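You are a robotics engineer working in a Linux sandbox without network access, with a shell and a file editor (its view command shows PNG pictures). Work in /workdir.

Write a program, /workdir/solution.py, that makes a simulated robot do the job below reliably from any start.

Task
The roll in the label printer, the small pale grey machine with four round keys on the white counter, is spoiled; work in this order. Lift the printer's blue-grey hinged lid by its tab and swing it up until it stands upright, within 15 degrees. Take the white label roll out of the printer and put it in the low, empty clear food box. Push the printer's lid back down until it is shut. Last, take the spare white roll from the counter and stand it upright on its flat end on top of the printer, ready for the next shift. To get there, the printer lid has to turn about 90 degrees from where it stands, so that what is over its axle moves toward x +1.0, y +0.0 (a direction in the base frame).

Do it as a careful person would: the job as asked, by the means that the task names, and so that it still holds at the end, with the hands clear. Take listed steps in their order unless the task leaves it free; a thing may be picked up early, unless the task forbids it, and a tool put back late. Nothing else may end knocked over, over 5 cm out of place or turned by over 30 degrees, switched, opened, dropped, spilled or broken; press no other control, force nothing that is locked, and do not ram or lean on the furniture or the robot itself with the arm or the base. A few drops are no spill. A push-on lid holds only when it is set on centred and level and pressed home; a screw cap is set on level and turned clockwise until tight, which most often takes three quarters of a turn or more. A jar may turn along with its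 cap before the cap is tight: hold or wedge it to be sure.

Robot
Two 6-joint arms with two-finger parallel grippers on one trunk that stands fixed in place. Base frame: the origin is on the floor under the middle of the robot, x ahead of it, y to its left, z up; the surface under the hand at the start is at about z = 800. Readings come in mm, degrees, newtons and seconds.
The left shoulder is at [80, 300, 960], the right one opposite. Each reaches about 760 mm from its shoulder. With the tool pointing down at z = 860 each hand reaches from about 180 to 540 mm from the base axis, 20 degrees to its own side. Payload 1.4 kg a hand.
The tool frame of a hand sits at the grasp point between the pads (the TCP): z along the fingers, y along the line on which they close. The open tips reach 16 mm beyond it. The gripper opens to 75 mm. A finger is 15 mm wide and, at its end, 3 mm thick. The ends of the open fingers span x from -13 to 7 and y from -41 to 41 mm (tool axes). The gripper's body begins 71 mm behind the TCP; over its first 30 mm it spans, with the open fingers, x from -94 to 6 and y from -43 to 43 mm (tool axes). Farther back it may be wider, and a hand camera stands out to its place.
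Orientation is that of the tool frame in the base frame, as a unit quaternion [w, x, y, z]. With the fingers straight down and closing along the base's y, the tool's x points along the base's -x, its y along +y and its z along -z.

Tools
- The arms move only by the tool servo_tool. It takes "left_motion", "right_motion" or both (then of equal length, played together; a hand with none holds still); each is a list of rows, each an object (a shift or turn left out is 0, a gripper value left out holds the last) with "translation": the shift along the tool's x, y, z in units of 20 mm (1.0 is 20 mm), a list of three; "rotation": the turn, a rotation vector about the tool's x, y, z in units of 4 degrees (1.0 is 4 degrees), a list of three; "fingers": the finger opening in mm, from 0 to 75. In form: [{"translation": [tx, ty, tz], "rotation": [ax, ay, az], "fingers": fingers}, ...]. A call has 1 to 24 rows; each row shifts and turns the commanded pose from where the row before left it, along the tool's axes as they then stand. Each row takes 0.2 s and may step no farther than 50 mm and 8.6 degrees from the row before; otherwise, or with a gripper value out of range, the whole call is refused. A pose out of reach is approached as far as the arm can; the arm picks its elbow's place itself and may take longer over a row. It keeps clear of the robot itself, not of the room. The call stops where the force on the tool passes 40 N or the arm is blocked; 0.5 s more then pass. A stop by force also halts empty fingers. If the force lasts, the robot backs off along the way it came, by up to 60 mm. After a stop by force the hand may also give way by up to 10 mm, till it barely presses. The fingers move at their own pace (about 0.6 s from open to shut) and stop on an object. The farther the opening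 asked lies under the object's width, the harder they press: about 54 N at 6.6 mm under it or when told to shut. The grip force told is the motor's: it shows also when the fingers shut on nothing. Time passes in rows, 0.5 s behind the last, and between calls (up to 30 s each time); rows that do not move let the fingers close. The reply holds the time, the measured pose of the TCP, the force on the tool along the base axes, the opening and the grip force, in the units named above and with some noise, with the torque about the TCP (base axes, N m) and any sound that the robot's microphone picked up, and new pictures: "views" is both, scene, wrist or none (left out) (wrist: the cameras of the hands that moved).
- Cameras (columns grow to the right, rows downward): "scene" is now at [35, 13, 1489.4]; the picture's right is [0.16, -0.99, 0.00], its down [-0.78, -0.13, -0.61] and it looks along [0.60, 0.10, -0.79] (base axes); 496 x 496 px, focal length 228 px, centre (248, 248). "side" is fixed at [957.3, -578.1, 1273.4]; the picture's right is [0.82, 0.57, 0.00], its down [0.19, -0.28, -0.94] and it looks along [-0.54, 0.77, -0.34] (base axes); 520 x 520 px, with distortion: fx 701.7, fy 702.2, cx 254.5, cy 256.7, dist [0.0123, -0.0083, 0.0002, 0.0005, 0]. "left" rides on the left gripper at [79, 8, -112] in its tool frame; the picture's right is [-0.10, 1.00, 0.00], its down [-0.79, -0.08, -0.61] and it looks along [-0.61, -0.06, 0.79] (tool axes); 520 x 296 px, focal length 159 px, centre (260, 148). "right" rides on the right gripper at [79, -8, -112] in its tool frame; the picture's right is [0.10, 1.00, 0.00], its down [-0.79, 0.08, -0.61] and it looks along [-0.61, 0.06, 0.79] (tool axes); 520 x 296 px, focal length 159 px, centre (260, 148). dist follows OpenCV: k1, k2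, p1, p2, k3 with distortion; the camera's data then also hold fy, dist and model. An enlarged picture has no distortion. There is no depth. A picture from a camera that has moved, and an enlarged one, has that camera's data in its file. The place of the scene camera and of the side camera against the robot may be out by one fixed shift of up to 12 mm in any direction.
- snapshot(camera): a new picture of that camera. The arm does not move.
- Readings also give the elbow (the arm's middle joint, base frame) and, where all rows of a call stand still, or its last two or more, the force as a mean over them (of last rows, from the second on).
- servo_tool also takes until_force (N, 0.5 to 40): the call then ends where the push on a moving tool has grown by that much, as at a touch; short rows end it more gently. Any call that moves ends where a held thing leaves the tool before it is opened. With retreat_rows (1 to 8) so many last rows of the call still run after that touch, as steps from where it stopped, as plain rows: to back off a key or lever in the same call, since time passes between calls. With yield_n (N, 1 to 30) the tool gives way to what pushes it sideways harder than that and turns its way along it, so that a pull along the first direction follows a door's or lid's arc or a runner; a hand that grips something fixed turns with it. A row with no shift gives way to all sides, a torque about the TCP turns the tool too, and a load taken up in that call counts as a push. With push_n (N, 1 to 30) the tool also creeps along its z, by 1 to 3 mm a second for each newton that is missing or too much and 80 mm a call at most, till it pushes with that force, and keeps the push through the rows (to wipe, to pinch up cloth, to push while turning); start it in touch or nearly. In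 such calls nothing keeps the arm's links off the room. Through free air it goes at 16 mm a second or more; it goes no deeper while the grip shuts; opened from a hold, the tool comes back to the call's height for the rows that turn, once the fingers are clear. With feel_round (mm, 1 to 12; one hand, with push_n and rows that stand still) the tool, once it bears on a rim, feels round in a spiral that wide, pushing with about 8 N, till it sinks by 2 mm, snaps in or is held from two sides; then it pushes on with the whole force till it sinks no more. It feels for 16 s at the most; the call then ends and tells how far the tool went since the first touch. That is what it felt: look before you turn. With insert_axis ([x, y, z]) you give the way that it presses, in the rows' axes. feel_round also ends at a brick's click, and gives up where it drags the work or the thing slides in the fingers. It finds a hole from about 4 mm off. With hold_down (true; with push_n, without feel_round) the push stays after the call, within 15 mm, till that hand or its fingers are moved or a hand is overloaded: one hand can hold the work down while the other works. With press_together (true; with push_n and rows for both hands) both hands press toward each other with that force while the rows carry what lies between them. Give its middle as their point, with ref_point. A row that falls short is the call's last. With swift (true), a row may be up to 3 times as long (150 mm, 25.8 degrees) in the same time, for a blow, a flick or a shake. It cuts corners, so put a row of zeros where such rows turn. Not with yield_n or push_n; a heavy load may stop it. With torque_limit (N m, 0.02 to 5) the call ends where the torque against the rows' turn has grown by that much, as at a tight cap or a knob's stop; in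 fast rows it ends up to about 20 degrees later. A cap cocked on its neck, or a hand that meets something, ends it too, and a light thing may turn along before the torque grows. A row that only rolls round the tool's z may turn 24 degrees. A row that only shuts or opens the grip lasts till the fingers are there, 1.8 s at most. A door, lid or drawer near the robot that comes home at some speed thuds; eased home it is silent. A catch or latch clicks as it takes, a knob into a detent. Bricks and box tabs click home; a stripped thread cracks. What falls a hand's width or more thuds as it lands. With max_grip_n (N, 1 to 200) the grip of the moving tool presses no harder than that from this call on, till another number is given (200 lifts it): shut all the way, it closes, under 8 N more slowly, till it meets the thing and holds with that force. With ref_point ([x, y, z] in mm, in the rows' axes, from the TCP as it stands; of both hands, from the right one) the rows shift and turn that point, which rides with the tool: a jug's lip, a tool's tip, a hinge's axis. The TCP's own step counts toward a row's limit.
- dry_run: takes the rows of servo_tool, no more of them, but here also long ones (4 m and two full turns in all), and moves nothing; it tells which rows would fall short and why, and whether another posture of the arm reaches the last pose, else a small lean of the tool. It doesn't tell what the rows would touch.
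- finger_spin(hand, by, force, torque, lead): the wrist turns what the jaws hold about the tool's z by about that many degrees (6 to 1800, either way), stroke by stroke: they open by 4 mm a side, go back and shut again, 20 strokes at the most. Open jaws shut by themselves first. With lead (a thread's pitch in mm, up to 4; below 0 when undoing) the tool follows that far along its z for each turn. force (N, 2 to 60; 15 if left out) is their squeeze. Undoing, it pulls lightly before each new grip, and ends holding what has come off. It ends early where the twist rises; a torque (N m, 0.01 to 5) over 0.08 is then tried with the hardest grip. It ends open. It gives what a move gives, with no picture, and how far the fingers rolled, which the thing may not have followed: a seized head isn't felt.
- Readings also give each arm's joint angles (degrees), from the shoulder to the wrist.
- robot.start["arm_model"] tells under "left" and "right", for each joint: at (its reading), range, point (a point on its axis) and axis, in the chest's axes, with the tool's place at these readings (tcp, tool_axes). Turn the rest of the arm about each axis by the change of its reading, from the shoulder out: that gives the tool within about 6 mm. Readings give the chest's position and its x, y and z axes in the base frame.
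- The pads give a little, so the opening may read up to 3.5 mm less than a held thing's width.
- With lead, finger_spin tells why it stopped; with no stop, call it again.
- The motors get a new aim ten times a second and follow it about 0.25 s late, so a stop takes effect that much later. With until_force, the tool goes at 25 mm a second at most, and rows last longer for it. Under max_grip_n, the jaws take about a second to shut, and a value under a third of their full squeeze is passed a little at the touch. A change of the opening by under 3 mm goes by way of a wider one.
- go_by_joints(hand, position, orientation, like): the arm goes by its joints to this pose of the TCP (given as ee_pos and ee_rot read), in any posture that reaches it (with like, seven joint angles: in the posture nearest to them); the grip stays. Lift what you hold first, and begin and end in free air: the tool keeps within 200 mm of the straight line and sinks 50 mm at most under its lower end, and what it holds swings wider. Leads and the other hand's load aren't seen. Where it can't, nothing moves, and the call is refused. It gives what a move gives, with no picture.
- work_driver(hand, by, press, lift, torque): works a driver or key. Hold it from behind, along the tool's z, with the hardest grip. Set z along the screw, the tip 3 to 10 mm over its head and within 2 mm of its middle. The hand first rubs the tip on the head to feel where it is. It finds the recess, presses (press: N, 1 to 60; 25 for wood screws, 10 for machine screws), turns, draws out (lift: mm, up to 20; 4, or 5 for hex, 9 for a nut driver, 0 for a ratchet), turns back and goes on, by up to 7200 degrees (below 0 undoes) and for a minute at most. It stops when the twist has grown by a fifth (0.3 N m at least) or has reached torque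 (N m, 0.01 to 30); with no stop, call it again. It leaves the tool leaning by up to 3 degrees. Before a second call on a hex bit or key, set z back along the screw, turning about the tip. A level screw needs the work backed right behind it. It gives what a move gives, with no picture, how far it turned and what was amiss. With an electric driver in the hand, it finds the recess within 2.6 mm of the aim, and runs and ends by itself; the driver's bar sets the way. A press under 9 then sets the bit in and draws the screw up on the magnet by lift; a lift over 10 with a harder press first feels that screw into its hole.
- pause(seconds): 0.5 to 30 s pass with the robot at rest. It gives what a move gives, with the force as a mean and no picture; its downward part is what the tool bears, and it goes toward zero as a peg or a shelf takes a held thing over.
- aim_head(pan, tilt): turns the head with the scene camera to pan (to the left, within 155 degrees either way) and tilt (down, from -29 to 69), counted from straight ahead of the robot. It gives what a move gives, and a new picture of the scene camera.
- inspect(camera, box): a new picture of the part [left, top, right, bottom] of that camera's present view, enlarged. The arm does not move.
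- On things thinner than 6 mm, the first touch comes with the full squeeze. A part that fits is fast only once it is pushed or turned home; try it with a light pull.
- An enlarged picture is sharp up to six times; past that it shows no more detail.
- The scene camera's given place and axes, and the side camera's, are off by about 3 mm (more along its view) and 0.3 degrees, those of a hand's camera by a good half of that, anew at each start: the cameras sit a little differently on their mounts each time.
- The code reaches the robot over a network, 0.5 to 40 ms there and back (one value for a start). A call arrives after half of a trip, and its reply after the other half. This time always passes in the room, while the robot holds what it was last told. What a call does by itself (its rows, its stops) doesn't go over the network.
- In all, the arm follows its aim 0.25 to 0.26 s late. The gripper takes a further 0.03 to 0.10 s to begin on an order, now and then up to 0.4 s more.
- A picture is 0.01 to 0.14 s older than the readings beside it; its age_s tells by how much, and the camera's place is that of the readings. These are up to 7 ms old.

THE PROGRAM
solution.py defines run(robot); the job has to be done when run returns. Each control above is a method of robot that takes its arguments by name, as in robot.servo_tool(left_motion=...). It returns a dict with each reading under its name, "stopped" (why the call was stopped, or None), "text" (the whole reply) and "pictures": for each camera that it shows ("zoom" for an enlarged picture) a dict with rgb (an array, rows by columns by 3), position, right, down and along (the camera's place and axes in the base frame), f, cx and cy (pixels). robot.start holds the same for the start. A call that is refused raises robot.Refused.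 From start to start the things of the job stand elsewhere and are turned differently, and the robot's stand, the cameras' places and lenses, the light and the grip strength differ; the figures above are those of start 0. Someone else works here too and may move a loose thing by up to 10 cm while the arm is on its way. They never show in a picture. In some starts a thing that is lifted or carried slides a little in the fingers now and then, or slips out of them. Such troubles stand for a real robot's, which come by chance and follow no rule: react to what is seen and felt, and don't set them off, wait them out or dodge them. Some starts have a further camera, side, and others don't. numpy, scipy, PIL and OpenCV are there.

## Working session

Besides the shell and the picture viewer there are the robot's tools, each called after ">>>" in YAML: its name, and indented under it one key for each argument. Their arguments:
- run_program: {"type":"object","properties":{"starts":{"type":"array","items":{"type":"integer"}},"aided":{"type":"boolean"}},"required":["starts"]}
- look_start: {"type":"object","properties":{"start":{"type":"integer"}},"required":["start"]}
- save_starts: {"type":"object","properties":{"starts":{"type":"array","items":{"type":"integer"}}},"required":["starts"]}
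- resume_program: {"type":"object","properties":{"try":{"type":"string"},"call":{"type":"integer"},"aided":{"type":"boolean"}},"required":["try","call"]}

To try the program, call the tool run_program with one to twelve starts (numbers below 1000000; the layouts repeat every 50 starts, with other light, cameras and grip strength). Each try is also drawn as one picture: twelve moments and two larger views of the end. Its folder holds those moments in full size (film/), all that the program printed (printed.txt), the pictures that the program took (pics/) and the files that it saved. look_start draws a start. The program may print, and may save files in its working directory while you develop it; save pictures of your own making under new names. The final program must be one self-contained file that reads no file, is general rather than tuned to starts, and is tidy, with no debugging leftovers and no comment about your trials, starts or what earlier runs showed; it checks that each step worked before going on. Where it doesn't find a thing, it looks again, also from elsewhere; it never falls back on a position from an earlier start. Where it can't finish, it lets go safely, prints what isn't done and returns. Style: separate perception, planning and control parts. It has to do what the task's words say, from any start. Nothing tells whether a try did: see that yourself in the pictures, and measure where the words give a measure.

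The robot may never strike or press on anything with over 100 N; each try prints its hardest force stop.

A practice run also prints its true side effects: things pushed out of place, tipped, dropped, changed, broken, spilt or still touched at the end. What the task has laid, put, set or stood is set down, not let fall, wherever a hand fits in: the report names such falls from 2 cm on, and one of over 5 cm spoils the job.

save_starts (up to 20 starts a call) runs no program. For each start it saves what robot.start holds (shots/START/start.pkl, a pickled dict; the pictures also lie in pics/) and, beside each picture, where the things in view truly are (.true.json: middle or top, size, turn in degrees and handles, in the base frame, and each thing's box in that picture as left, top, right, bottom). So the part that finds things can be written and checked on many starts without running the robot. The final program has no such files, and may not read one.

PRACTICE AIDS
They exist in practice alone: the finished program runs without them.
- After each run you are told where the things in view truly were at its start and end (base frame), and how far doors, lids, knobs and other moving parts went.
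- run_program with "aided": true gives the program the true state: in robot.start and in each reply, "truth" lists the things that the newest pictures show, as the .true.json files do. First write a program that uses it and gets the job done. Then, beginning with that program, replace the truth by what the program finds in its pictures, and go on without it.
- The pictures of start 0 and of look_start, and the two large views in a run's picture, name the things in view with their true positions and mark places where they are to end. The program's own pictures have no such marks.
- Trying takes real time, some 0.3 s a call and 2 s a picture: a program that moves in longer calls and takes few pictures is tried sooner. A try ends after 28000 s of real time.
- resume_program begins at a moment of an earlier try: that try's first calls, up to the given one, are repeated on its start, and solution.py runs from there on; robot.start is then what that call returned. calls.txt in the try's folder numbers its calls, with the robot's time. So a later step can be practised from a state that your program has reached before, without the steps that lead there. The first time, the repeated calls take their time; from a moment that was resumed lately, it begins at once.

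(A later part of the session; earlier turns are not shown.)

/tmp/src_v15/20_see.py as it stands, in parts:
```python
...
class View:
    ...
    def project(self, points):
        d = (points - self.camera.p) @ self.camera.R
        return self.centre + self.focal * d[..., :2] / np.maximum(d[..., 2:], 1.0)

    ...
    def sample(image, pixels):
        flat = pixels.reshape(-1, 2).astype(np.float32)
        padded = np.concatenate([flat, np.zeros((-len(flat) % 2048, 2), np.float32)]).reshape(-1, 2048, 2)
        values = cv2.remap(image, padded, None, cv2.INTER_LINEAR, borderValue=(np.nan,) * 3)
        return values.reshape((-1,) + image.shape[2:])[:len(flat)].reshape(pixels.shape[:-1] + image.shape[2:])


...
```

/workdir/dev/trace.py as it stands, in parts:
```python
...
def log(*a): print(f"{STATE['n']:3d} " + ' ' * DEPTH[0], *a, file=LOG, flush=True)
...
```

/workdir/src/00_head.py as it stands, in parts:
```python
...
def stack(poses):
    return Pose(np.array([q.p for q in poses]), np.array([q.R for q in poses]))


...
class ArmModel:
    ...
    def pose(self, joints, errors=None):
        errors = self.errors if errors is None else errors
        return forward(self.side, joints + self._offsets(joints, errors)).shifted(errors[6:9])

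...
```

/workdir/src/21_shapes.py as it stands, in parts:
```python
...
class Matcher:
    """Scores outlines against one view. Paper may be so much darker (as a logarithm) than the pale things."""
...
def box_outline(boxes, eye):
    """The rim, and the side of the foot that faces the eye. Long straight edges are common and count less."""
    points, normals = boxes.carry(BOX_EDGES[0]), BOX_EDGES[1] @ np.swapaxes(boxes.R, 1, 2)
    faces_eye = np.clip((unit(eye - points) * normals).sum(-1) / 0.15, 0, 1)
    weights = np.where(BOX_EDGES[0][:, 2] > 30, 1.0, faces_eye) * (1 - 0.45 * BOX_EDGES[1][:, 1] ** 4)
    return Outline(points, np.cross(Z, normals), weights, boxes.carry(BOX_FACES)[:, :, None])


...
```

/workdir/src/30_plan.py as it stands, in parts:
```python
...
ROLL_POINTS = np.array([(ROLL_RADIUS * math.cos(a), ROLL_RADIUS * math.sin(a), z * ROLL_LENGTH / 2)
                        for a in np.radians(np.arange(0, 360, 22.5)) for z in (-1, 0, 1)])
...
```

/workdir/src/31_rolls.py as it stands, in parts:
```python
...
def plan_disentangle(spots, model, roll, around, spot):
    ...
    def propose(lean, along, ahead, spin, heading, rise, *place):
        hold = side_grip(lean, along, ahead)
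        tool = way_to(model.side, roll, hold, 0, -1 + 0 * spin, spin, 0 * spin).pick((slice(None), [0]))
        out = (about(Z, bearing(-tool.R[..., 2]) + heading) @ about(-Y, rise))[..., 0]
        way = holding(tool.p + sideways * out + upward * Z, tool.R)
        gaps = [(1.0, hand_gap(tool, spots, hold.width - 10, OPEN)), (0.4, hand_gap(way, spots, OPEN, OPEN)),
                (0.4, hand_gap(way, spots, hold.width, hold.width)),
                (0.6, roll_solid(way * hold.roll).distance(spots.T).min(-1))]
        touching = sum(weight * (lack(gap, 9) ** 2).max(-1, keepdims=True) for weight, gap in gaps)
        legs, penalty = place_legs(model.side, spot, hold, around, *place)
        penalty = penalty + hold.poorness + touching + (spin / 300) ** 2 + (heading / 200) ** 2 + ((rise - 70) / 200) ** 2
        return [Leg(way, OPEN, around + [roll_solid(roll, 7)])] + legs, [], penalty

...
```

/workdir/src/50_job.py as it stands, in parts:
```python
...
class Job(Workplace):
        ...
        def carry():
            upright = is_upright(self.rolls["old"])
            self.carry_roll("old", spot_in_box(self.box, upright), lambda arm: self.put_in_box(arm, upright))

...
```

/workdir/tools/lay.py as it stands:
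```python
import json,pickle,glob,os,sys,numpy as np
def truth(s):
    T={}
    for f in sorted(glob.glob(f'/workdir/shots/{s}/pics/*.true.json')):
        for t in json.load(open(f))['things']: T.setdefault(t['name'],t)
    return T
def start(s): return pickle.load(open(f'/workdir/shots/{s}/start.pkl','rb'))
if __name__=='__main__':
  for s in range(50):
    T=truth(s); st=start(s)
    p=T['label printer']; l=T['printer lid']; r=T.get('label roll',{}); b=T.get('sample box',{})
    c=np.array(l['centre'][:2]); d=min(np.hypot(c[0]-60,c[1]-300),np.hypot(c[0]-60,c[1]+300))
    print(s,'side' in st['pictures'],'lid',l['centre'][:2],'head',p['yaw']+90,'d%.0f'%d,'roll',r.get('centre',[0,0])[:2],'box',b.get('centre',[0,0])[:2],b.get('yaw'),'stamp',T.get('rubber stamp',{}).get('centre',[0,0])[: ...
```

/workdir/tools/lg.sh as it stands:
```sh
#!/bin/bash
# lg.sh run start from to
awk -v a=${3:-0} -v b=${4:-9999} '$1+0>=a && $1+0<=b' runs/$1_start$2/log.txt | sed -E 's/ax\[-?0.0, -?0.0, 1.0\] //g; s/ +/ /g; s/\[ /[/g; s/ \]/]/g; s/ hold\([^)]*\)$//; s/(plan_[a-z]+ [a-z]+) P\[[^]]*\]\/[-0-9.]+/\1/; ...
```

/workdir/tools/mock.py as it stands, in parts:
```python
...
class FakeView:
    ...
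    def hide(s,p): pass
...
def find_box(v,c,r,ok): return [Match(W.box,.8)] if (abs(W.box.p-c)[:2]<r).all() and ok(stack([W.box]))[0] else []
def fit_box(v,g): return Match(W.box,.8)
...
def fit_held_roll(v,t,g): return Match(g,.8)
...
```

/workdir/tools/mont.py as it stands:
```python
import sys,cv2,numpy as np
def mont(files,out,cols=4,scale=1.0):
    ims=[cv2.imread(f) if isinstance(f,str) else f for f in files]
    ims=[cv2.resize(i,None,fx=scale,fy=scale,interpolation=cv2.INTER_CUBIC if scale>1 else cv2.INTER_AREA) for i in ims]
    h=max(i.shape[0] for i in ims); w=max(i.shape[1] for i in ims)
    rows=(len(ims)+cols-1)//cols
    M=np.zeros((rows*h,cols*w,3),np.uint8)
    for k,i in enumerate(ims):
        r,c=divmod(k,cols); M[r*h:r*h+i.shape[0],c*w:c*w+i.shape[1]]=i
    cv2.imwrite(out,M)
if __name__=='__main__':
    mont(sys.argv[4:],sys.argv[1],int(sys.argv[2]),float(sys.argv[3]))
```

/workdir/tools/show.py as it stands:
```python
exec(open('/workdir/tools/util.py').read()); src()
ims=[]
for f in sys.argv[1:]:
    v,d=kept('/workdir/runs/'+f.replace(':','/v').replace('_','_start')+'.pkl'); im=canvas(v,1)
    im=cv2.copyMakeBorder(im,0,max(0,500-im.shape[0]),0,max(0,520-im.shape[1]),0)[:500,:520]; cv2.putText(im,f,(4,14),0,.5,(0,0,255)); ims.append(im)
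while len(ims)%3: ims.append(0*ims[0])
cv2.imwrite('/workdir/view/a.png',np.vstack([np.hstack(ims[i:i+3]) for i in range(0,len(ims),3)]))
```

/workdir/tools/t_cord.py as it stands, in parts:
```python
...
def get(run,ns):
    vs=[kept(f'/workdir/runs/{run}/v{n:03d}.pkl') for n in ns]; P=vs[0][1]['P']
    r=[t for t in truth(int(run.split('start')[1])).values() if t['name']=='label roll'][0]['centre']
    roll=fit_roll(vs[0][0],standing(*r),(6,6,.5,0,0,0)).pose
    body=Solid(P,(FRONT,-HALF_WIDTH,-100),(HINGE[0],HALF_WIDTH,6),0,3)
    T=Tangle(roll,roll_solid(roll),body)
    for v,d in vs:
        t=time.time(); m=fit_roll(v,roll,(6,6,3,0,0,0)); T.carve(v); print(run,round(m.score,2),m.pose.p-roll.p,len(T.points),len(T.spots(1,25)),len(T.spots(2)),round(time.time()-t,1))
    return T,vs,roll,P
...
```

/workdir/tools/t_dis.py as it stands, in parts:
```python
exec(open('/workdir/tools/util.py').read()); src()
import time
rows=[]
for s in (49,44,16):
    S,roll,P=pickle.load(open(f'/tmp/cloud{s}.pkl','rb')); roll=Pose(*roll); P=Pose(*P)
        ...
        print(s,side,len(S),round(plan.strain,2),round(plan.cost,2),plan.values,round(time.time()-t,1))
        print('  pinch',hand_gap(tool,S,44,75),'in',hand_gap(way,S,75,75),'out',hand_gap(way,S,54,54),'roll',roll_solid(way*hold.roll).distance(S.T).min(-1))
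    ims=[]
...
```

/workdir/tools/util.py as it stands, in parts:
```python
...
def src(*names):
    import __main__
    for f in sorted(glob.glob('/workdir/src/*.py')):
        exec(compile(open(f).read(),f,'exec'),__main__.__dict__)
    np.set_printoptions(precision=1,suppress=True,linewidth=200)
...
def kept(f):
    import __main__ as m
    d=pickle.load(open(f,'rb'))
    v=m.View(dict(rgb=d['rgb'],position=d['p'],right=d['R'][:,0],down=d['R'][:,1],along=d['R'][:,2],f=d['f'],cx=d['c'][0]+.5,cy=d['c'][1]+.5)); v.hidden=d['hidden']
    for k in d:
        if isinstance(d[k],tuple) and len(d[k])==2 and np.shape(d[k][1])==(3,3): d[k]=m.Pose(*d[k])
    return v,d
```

```bash
cd /workdir && tools/lg.sh 018 49 60 236 | grep -v "fit_panel\|find_printer\|lid_angle\|TRUE printer lid"
```

```text
 60 find_box 180 -> m([564.5 358.6 802.4] h105 0.64) m([686.1 246.3 801.4] h-1 0.48) m([684.3 282.4 799.8] h90 0.47) 
 61 find_box 180 -> m([332.7 -29.9 800.2] h90 0.41) m([332.4 1.5 799.8] h90 0.41) m([633.4 -3.9 801.5] h105 0.34) 
 62 find_box 180 -> m([333.2 -142.8 800.5] h90 0.45) m([369.9 -387.2 800.1] h-2 0.35) m([448.1 -154.9 800.4] h-1 0.32) 
 62 carry_roll old
 62 choose_pick old
 62 plan_pick left -> plan(left strain 0.05 cost 0.33 [26.8 3. 1.7 2.4 0.5 3.4 0.2 -6.7 -1.6 6.6 0.9 15. 0.3]) hold([3. 0. 26.8]) [3.5s]
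 62 approach_bay old
 65 plan_pick left -> plan(left strain 0.02 cost 0.26 [24.7 4.4 0.8 0.8 0.5 5.9 0.5 -2.8 -1.4 5.7 0.7 10.1 0.2]) hold([4.4 0. 24.7]) [3.4s]
 66 confirm_printer 
 74 . enter l at [479.8 -6.6 865.9] miss [-0.4 -0. 4.4] trim [-1.2 -1.2 -10.] F [1. 0. 4.] w 74.9
 75 . grip l at [479.7 -7.6 865.6] miss [-0.5 -1. 4.1] trim [-1.2 -1.2 -10.] F [-3. 2. 4.] w 57.8
 76 TRUE label roll [([480, 6, 895], 128, 89)]
 76 put_in_box left False
 76 plan_place left hold([4.4 0. 24.7]) -> plan(left strain 0.00 cost 0.00 [0.3 0.5 3.2 0. 6.4 0.]) 
 77 TRUE label roll [([587, 250, 954], 1, 91)]
 78 TRUE label roll [([572, 355, 925], -8, 89)]
 80 fit_held_roll P[550.1 351.9 955.8]/-162.9 P[4.4 0. 24.7]/0.0 -> m([10.1 0.7 29.2] ax[0.01, 1.0, 0.01] h-62 0.57) 
 80 fit_box P[565.5 358.2 800.]/104.7 -> m([563.7 367.3 801.3] h104 0.45) 
 81 TRUE label roll [([373, 459, 827], -149, 90)]
 81 !! stopped in row 21 (left hand): the held thing left the tool; the commanded pose is now the measured one ['heard: thud']
 81 TROUBLE in put_in_box the left arm was stopped: stopped in row 21 (left hand): the held thing left the tool; the commanded pose is now the measured one
 81 stand_back 
 85 find_box 
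 86 find_box 110 -> m([565.2 357.9 801.4] h105 0.68) m([565.5 358. 801.1] h105 0.68) m([682.6 283.2 800.4] h89 0.43) 
 87 find_box 180 -> m([564.3 358.4 802.6] h105 0.61) m([686.7 247. 801.3] h-1 0.48) m([684.3 282.5 800.4] h90 0.46) 
 88 find_box 180 -> m([333. -30.2 800.] h90 0.41) m([633.5 -4. 801.7] h105 0.34) m([499.9 -155. 799.] h-0 0.33) 
 89 find_box 180 -> m([333.4 -140.8 799.8] h90 0.45) m([370. -387.2 800.] h-2 0.37) m([368.7 -153.2 802.6] h-1 0.32) 
 89 find_roll old
 90 find_roll_in_bay P[455. 92.5 885.]/-74.7 -> m([444.4 0.8 856.3] ax[0.52, -0.01, -0.86] h-73 0.45) m([536.3 -23. 878.1] ax[-0.73, 0.11, 0.68] h-89 0.17) m([437.5 -24.4
 91 find_roll_in_bay P[455. 92.5 885.]/-74.7 -> m([535. -26.3 879.5] ax[-0.67, 0.06, 0.74] h-87 0.24) m([438.3 -27.2 851.7] ax[0.49, -0.05, -0.87] h-80 0.12) m([469.9 -20
 92 find_rolls 70 -> m([555.5 306.1 830.7] ax[-0.25, 0.97, 0.0] h60 0.35) m([572.2 310.5 831.1] ax[0.97, 0.24, -0.0] h-136 0.35) m([588. 321.7 830.4] ax[-0.02, 1.0, -0.0]
 93 find_rolls 180 -> m([521.5 -143.6 827.3] ax[0.11, 0.99, -0.0] h-109 0.31) m([329.3 50.3 826.5] ax[-0.07, 1.0, -0.0] h-145 0.29) m([506.9 -139.2 827.1] ax[-0.97, 0.25,
 94 find_rolls 180 -> m([362.3 453.3 827.9] ax[-0.52, 0.85, 0.0] h150 0.65) m([560.2 305.6 826.4] ax[-0.28, 0.96, -0.0] h-154 0.33) m([575.2 312.1 827.1] ax[0.96, 0.27, -
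 95 find_rolls 180 -> m([516.6 -143.8 826.8] ax[0.16, 0.99, 0.0] h149 0.37) m([508.5 -142.6 828.8] ax[0.22, 0.98, -0.0] h-166 0.33) m([693.7 -256.5 829.3] h-0 0.28) 
 96 find_rolls 130 -> m([543.8 95.8 915.8] ax[-0.24, 0.97, 0.0] h146 0.29) m([383.2 135.1 914.1] ax[0.98, 0.22, 0.0] h-27 0.26) m([540.6 110.3 915.8] ax[-0.27, 0.96, 0.0]
 96 carry_roll old
 96 choose_pick old
 96 plan_pick left -> plan(left strain 0.04 cost 0.01 [8.2 -0.1 0.1 -0.2 0.5 2.4 0.1 0.5 0.4 -3.1 0.4 9.3 0.2]) hold([-0.1 0. 8.2]) [4.5s]
 96 approach_roll old
 99 fit_roll P[362.3 453.3 827.9]/150.1 -> m([365.9 460. 824.7] ax[-0.53, 0.85, 0.0] h168 0.44) 
105 . enter l at [360.9 458.1 833.3] miss [-0.1 1.1 -0.6] trim [-3.2 0.5 -3.7] F [-0. -0. 2.] w 74.5
106 . grip l at [359.8 458.4 832.2] miss [-1.2 1.4 -1.7] trim [-3.2 0.5 -3.7] F [0. 0. 2.] w 58.0
107 TRUE label roll [([363, 454, 898], -150, 90)]
107 put_in_box left False
107 plan_place left hold([-0.1 0. 8.2]) -> plan(left strain 0.00 cost 0.00 [0.2 -0.3 -0.8 0.5 7.3 0.]) 
108 TRUE label roll [([566, 360, 942], -166, 90)]
110 fit_held_roll P[557.9 357. 944.2]/-166.3 P[-0.1 0. 8.2]/0.0 -> m([4.2 1.2 2.1] ax[-0.01, 1.0, -0.0] h16 0.49) 
110 fit_box P[565.2 357.9 800.]/104.8 -> m([563.5 364.3 801.9] h104 0.50) 
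111 TRUE label roll [([333, 462, 990], -148, 91)]
112 TRUE label roll [([253, 453, 1000], -139, 89)]
112 find_box 
113 find_box 110 -> m([565.3 358.2 801.2] h105 0.69) m([565.4 358.3 801.1] h105 0.69) m([681.7 282.9 801.2] h89 0.44) 
114 find_box 180 -> m([564.1 358.2 802.8] h105 0.62) m([686.8 246.1 801.1] h-1 0.49) m([684.2 282.4 800.3] h90 0.46) 
115 find_box 180 -> m([332.4 -21.6 800.] h90 0.41) m([332.7 3.3 799.] h90 0.40) m([633.6 -3.9 801.] h105 0.34) 
116 find_box 180 -> m([369.9 -387.4 800.3] h-2 0.35) m([369. -154. 801.6] h0 0.32) m([448.7 -155.1 800.5] h0 0.32) 
116 set_down left
116 plan_place left hold([4.2 1.2 2.1]) -> plan(left strain 0.00 cost 0.00 [0.9 -0.2 -1.3 0.9 4.1 0.]) 
124 . enter l at [569.8 359. 836.] miss [2.5 0.5 3.7] trim [2. -0.2 -0.7] F [-3. -0. 3.] w 58.0
126 stand_back 
129 find_box 
130 TRUE label roll [([576, 360, 831], 13, 90)]
130 find_box 110 -> m([565.5 358.2 801.1] h105 0.71) m([557.3 355.2 801.2] h94 0.47) m([682.4 283.1 800.8] h89 0.42) 
131 find_box 180 -> m([563.9 358.1 803.1] h105 0.64) m([686. 246.5 801.6] h-1 0.49) m([684.1 282.4 800.] h90 0.46) 
132 find_box 180 -> m([332.1 4.9 800.3] h90 0.40) m([332.7 -30.4 800.1] h91 0.40) m([499.6 -155.3 799.5] h-0 0.34) 
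133 find_box 180 -> m([369.8 -387.4 800.3] h-2 0.36) m([368.8 -153. 802.4] h-1 0.34) m([448.1 -154.6 800.7] h-1 0.32) 
133 find_roll old
134 find_rolls 70 -> m([566.1 355.4 830.2] ax[-0.23, 0.97, 0.0] h159 0.70) m([582.9 366.7 830.8] ax[-0.28, 0.96, 0.0] h165 0.36) m([546.1 347.7 830.5] ax[-0.46, 0.89, 0.0
135 find_roll_in_bay P[454.9 92.5 885.]/-74.7 -> m([535.3 -26.4 880.7] ax[-0.68, 0.05, 0.73] h-81 0.25) m([437.6 -24.1 851.6] ax[0.5, -0.04, -0.87] h-80 0.15) m([470.2 -2
136 find_rolls 70 -> m([565.6 355.1 830.9] ax[-0.23, 0.97, 0.0] h160 0.71) m([583.1 365.5 830.6] ax[-0.25, 0.97, 0.0] h-166 0.37) m([545.7 347.8 831.1] ax[-0.44, 0.9, 0.0
137 find_rolls 180 -> m([520.8 -143.3 828.] ax[0.11, 0.99, -0.0] h-179 0.33) m([329.5 47.7 827.3] ax[-0.05, 1.0, -0.0] h-50 0.27) m([330. 17.5 827.1] ax[0.02, 1.0, 0.0] h
138 find_rolls 180 -> m([569. 357.4 826.5] ax[-0.24, 0.97, -0.0] h-76 0.61) m([592. 366.5 827.7] ax[-0.24, 0.97, 0.0] h52 0.40) m([547.3 350.6 826.7] ax[-0.41, 0.91, 0.0]
139 find_rolls 180 -> m([516.2 -143.9 827.2] ax[0.15, 0.99, 0.0] h134 0.36) m([509.8 -143.3 829.4] ax[0.21, 0.98, 0.0] h-2 0.35) m([693.8 -256.6 829.1] h-0 0.28) 
140 find_rolls 130 -> m([543.7 95.8 915.1] ax[-0.21, 0.98, 0.0] h164 0.26) m([378.3 135.6 917.3] h0 0.20) m([537.6 117.1 915.2] ax[-0.34, 0.94, 0.0] h-163 0.18) 
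140 shut_lid 
140 swing_lid 5.00
140 plan_cage left 91.00 5.00 -> plan(left strain 0.04 cost 0.31 [43.6 15.5 97.2 -57. 1.5 -6.7 47. -9.6 -44.3 67.8 -78.7]) [3.6s]
140 plan_cage right 91.00 5.00 -> plan(right strain 0.05 cost 0.51 [45.5 20.4 91.7 -67.5 -0.1 19.7 76.6 16.4 34.2 61.8 -56.6]) [3.3s]
143 plan_cage left 91.00 5.00 -> plan(left strain 0.02 cost 0.37 [47.1 18.6 99.5 -65.5 -2.4 3.7 44.2 -18. -37.5 70.2 -72.9]) [3.1s]
143 enter_cage left
145 confirm_printer 
146 search_printer 
155 . enter l at [435.6 -83. 980.4] miss [0.2 1. -8.] trim [1. 0.8 -9.2] F [1. -2. 1.] w 47.0
155 swing_cage left
158 !! None ['heard: click']
158 press_lid 
158 plan_press right -> plan(right strain 0.00 cost 0.00 [-95.9 -52.1 46.1 25.2]) 
162 confirm_printer 
169 . enter r at [424.1 11.6 904.] miss [0.9 0.5 9.5] trim [-0.5 1.8 -3.8] F [5. 4. 8.] w 0.0
170 stand_back 
175 put_printer_back 
175 stand_spare_roll 
176 find_box 
177 find_box 110 -> m([565.9 358.4 800.4] h105 0.68) m([557.1 355.2 800.6] h95 0.46) m([683. 282.8 800.9] h90 0.43) 
178 find_box 180 -> m([564.2 358.3 802.8] h105 0.65) m([687.4 246.1 800.7] h-1 0.49) m([684.1 281.8 799.9] h90 0.46) 
179 find_box 180 -> m([332.8 2.3 798.9] h90 0.40) m([332.4 -30. 800.5] h90 0.40) m([332.6 47.6 799.3] h90 0.38) 
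180 find_box 180 -> m([333.3 -141.3 800.] h90 0.47) m([369.8 -387.7 799.8] h-3 0.35) m([368.9 -153.3 802.2] h-0 0.33) 
180 find_roll spare
181 find_rolls 70 -> m([414.6 -138.3 829.1] h0 0.67) m([413.8 -138.1 830.3] h-0 0.66) m([415.3 -136.5 827.6] ax[-0.86, 0.51, 0.0] h156 0.31) 
182 find_rolls 180 -> m([414.8 -138.1 829.4] h0 0.54) m([416.1 -139. 827.2] h0 0.52) m([329.5 45.1 826.6] ax[-0.06, 1.0, 0.0] h125 0.29) 
183 find_rolls 180 -> m([653.8 244.1 826.9] ax[0.03, 1.0, 0.0] h173 0.27) m([443.4 204.1 826.6] ax[-0.25, 0.97, 0.0] h146 0.23) m([675.2 243.7 827.4] ax[0.03, 1.0, -0.0] 
184 find_rolls 180 -> m([414. -137.6 830.6] h-0 0.56) m([414.3 -135.3 825.4] ax[0.82, 0.58, 0.0] h-32 0.26) m([689.7 -501.8 827.3] ax[-0.04, 1.0, 0.0] h139 0.25) 
185 find_rolls 130 -> m([543.6 95.9 915.9] ax[-0.23, 0.97, 0.0] h100 0.28) m([383.2 135. 914.4] ax[0.98, 0.21, -0.0] h103 0.26) m([538.6 111.3 915.8] ax[-0.36, 0.93, -0.0
185 carry_roll spare
185 cords_around P[414.6 -138.3 829.1]/0.0
186 fit_roll P[414.6 -138.3 829.1]/0.0 -> m([414.5 -138.3 829.3] h0 0.68) 
190 fit_roll P[414.6 -138.3 829.1]/0.0 -> m([412. -136.9 826.1] h0 0.76) 
193 fit_roll P[414.6 -138.3 829.1]/0.0 -> m([412.1 -137.1 824.4] h0 0.46) 
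196 fit_roll P[414.6 -138.3 829.1]/0.0 -> m([414.9 -138.2 825.6] h0 0.51) 
197 -> 606pts
197 choose_pick spare
197 plan_disentangle 606pts right P[414.6 -138.3 829.1]/0.0 -> plan(right strain 0.54 cost 4.73 [33. 16. 2.5 -67.2 90. 74.4 -2.3 4.1 89.9 -0.7 -14.9 0.1]) hold([3.6 0. 14
197 plan_disentangle 606pts left P[414.6 -138.3 829.1]/0.0 -> plan(left strain 0.61 cost 7.61 [49.6 8.1 2.6 -31.6 23.9 8. -0.6 -13.7 66.4 -0.3 -15.4 0.1]) hold([1.5 0. 7.
197 approach_roll spare
201 fit_roll P[414.6 -138.3 829.1]/0.0 -> m([412.3 -137.3 825.5] h0 0.65) 
211 . enter r at [412.4 -143.6 842.5] miss [-0. -1.2 -1.] trim [-3.6 1.6 -3.4] F [1. -0. 2.] w 75.1
212 . grip r at [411.8 -143.6 841.1] miss [-0.6 -1.2 -2.4] trim [-3.6 1.6 -3.4] F [0. -1. 1.] w 53.8
213 TRUE label printer [([478, 55, 842], -163, 0)]
213 TRUE label roll [([422, -132, 941], 23, 6)]
213 put_on_lid right
213 plan_place right hold([3.6 0. 14.8]) -> plan(right strain 0.00 cost 0.00 [0.1 0.1 70.9 -0.6 -0.3 0.]) 
214 TRUE label roll [([471, -29, 948], -37, 8)]
216 TRUE label roll [([576, 360, 831], 13, 90)]
216 fit_held_roll P[460.2 -34.6 963.1]/-146.6 P[3.6 0. 14.8]/180.0 -> m([2.8 1.3 17.6] ax[0.52, 0.01, 0.86] h180 0.77) 
216 confirm_printer 
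217 set_down right
217 plan_place right hold([2.8 1.3 17.6]) -> plan(right strain 0.00 cost 0.00 [0.1 -1.6 -73.1 -0.7 -0.2 0.1]) 
218 TRUE label roll [([470, -30, 949], -38, 8)]
226 TRUE label roll [([492, -7, 920], -38, 1)]
226 . enter r at [478.3 -14.3 934.6] miss [1.5 1.6 3.1] trim [2.7 9.8 10.] F [6. 3. 4.] w 53.6
228 TRUE label roll [([489, -7, 919], -44, 0)]
228 stand_back 
231 find_box 
232 TRUE label roll [([576, 360, 831], 13, 90)]
232 find_box 110 -> m([565.1 358.2 801.8] h105 0.68) m([557.7 355.9 800.5] h94 0.45) m([683. 282.6 801.5] h90 0.43) 
233 find_box 180 -> m([563.8 358. 803.6] h105 0.64) m([686.6 246.8 801.4] h-1 0.48) m([684.6 282.5 800.3] h90 0.46) 
234 find_box 180 -> m([333.2 -78.1 799.3] h90 0.41) m([332.7 -19. 799.6] h90 0.40) m([332.8 10.6 798.9] h90 0.40) 
235 find_box 180 -> m([333.5 -141.5 800.2] h90 0.46) m([369.8 -387. 800.1] h-3 0.35) m([369.2 -147.7 800.1] h-1 0.33) 
235 find_roll spare
236 find_rolls 70 -> m([482.5 -10.7 917.8] h0 1.00) m([485.2 -10.8 914.6] h0 1.00) m([479.5 -11.3 920.6] h-0 1.00) 
236 END robot time 490.8 real 1162 cpu 206
```

View /workdir/runs/018_start49/film.png

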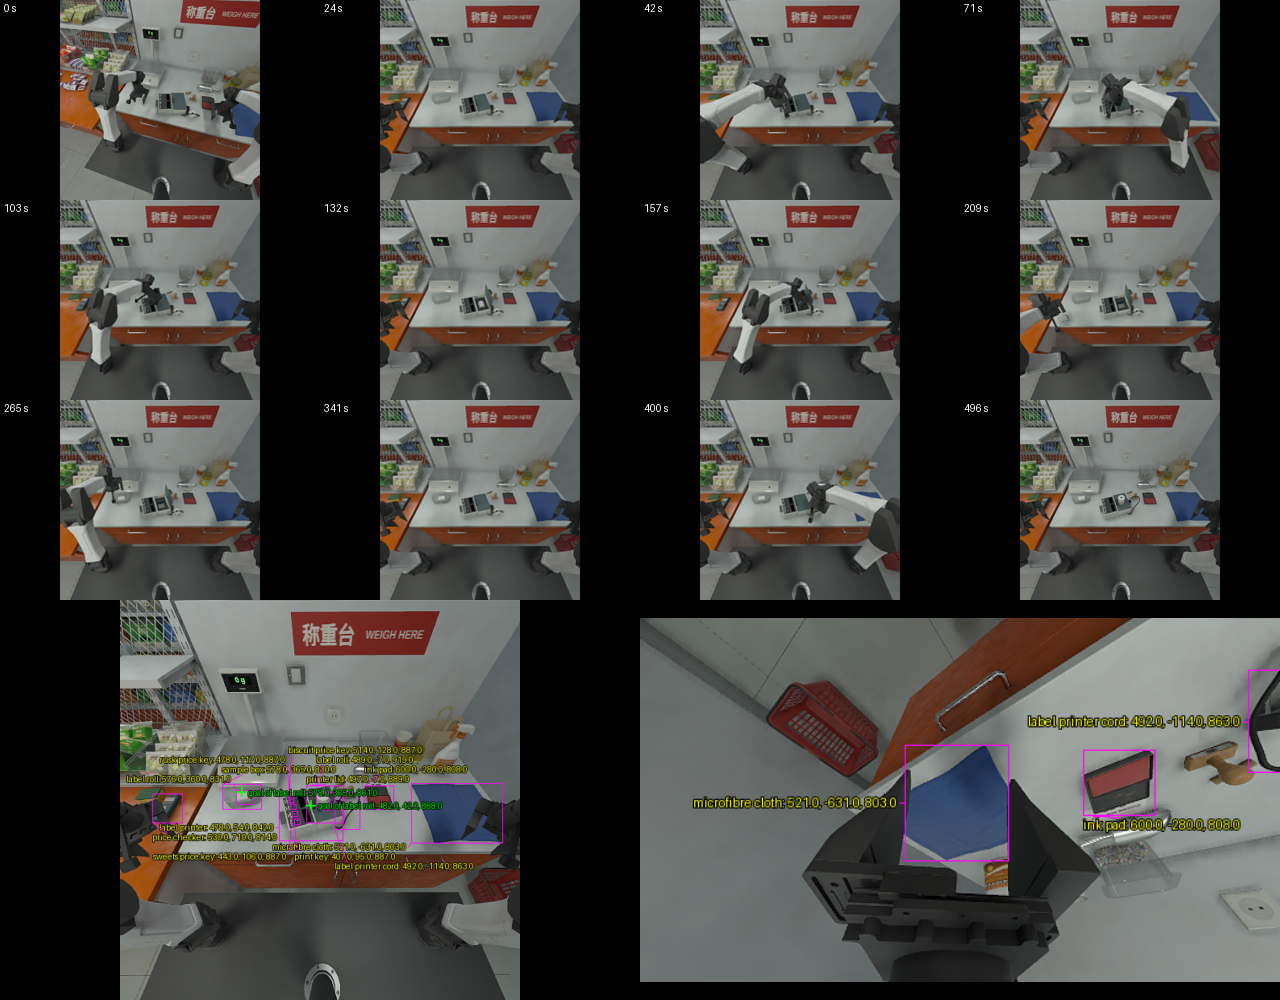

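```bash
cd /workdir && python3 tools/show.py 018_49:201 018_49:216 018_49:217 018_49:236 018_49:080 018_49:110; ls runs/018_start49/film | tr '\n' ' '
```

```text
00_0s.png 01_24s.png 02_42s.png 03_71s.png 04_103s.png 05_132s.png 06_157s.png 07_209s.png 08_265s.png 09_341s.png 10_400s.png 11_496s.png 
```

View /workdir/view/a.png

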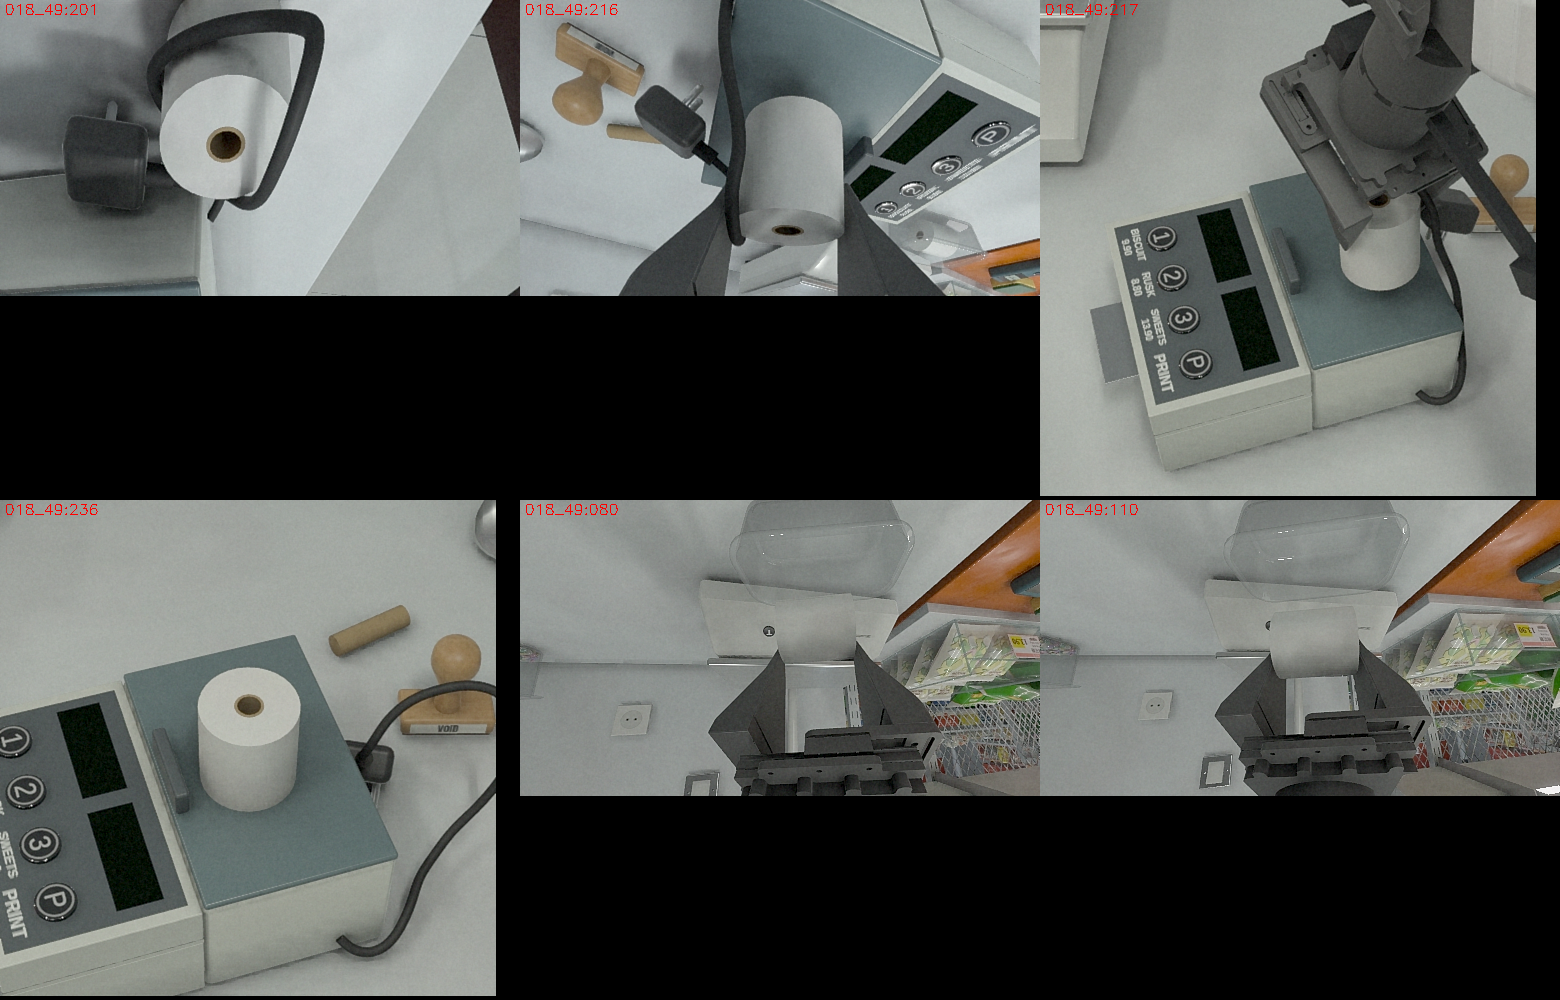

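```bash
cd /workdir && sed -i 's/hand_gap(tool, spots, hold.width - 10, OPEN)/hand_gap(tool, spots, -OPEN, OPEN)/' src/31_rolls.py && sed -i 's/for s in (49,44,16)/for s in (49,44)/; s/hand_gap(tool,S,44,75)/hand_gap(tool,S,-75,75)/' tools/t_dis.py && (python3 tools/t_dis.py &) ; cat > tools/t_hbox.py <<'E'
exec(open('/workdir/tools/util.py').read()); src()
import re
for f in sorted(glob.glob('/workdir/runs/01[3458]_*/log.txt')):
    for l in open(f):
        if 'fit_box' not in l: continue
        n=int(l.split()[0]); v,d=kept(f.replace('log.txt',f'v{n:03d}.pkl'))
        v.hide((d['tool']*fit_held_roll(v,d['tool'],d['held']).pose).carry(1.15*ROLL_POINTS))
        m=fit_box(v,d['box']); ms=find_box(v,d['box'].p,110,lambda b:np.ones(len(b.p),bool))
        o=box_outline(stack([m.pose]),v.camera.p); seen=np.isfinite(v.sample(Matcher(v,1).unseen,v.project(o.points)))*o.weights
        print(f[14:-8],n,'tilt %.0f seen %.2f'%(np.degrees(np.arccos(-d['tool'].R[2,2])),seen.sum()/o.weights.sum()),'fit %.2f'%m.score,(m.pose.p-d['box'].p).round(),' | '.join('%.2f %d'%(x.score,np.linalg.norm((x.pose.p-m.pose.p)[:2])) for x in ms[:4]),flush=True)
E
python3 tools/t_hbox.py
```

```text
015_start1 120 tilt 5 seen 0.82 fit 0.78 [-5. -0. -3.] 0.83 0 | 0.51 90 | 0.47 25 | 0.45 93
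015_start10 93 tilt 51 seen 0.66 fit 0.42 [2. 3. 5.] 0.42 0 | 0.42 23 | 0.35 119 | 0.35 98
015_start13 130 tilt 27 seen 0.77 fit 0.85 [-2.  5.  1.] 0.85 0 | 0.51 55 | 0.51 44 | 0.50 23
015_start15 127 tilt 31 seen 0.78 fit 0.82 [-1.  3.  1.] 0.82 0 | 0.77 0 | 0.46 46 | 0.42 54
015_start19 93 tilt 41 seen 0.67 fit 0.36 [-0.  5.  3.] 0.33 48 | 0.31 103 | 0.30 51 | 0.26 100
015_start29 73 tilt 22 seen 0.85 fit 0.72 [-4.  3.  0.] 0.72 0 | 0.45 49 | 0.40 37 | 0.37 49
015_start33 141 tilt 38 seen 0.78 fit 0.10 [-9.  3. -1.] 0.85 65 | 0.46 101 | 0.46 111 | 0.45 137
015_start33 148 tilt 34 seen 0.84 fit 0.81 [-3.  1.  0.] 0.81 0 | 0.81 0 | 0.50 49 | 0.48 49
015_start36 109 tilt 35 seen 0.85 fit 0.69 [5. 6. 2.] 0.69 0 | 0.42 48 | 0.37 48 | 0.33 39
015_start44 95 tilt 34 seen 0.85 fit 0.72 [-1.  3.  0.] 0.72 0 | 0.44 22 | 0.42 47 | 0.37 33
015_start47 115 tilt 36 seen 0.67 fit 0.52 [-1.  1.  1.] 0.52 0 | 0.33 32 | 0.31 29 | 0.30 150
015_start6 121 tilt 36 seen 0.74 fit 0.70 [1. 5. 2.] 0.70 0 | 0.40 47 | 0.35 144 | 0.31 33
015_start7 72 tilt 47 seen 0.84 fit 0.60 [-1.  3.  5.] 0.54 6 | 0.44 51 | 0.41 88 | 0.37 29
018_start16 69 tilt 29 seen 0.85 fit 0.74 [ 1.  0. -0.] 0.74 0 | 0.45 50 | 0.43 27 | 0.36 29
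018_start31 91 tilt 42 seen 0.76 fit 0.74 [ 2.  4. -1.] 0.74 0 | 0.66 2 | 0.55 27 | 0.43 51
018_start44 96 tilt 36 seen 0.68 fit 0.63 [-2.  2. -3.] 0.63 0 | 0.38 25 | 0.33 18 | 0.29 67
018_start49 80 tilt 36 seen 0.65 fit 0.45 [-2.  9.  1.] 0.45 0 | 0.32 58 | 0.31 70 | 0.27 103
018_start49 110 tilt 37 seen 0.80 fit 0.50 [-2.  6.  2.] 0.50 0 | 0.42 57 | 0.35 17 | 0.31 141
```

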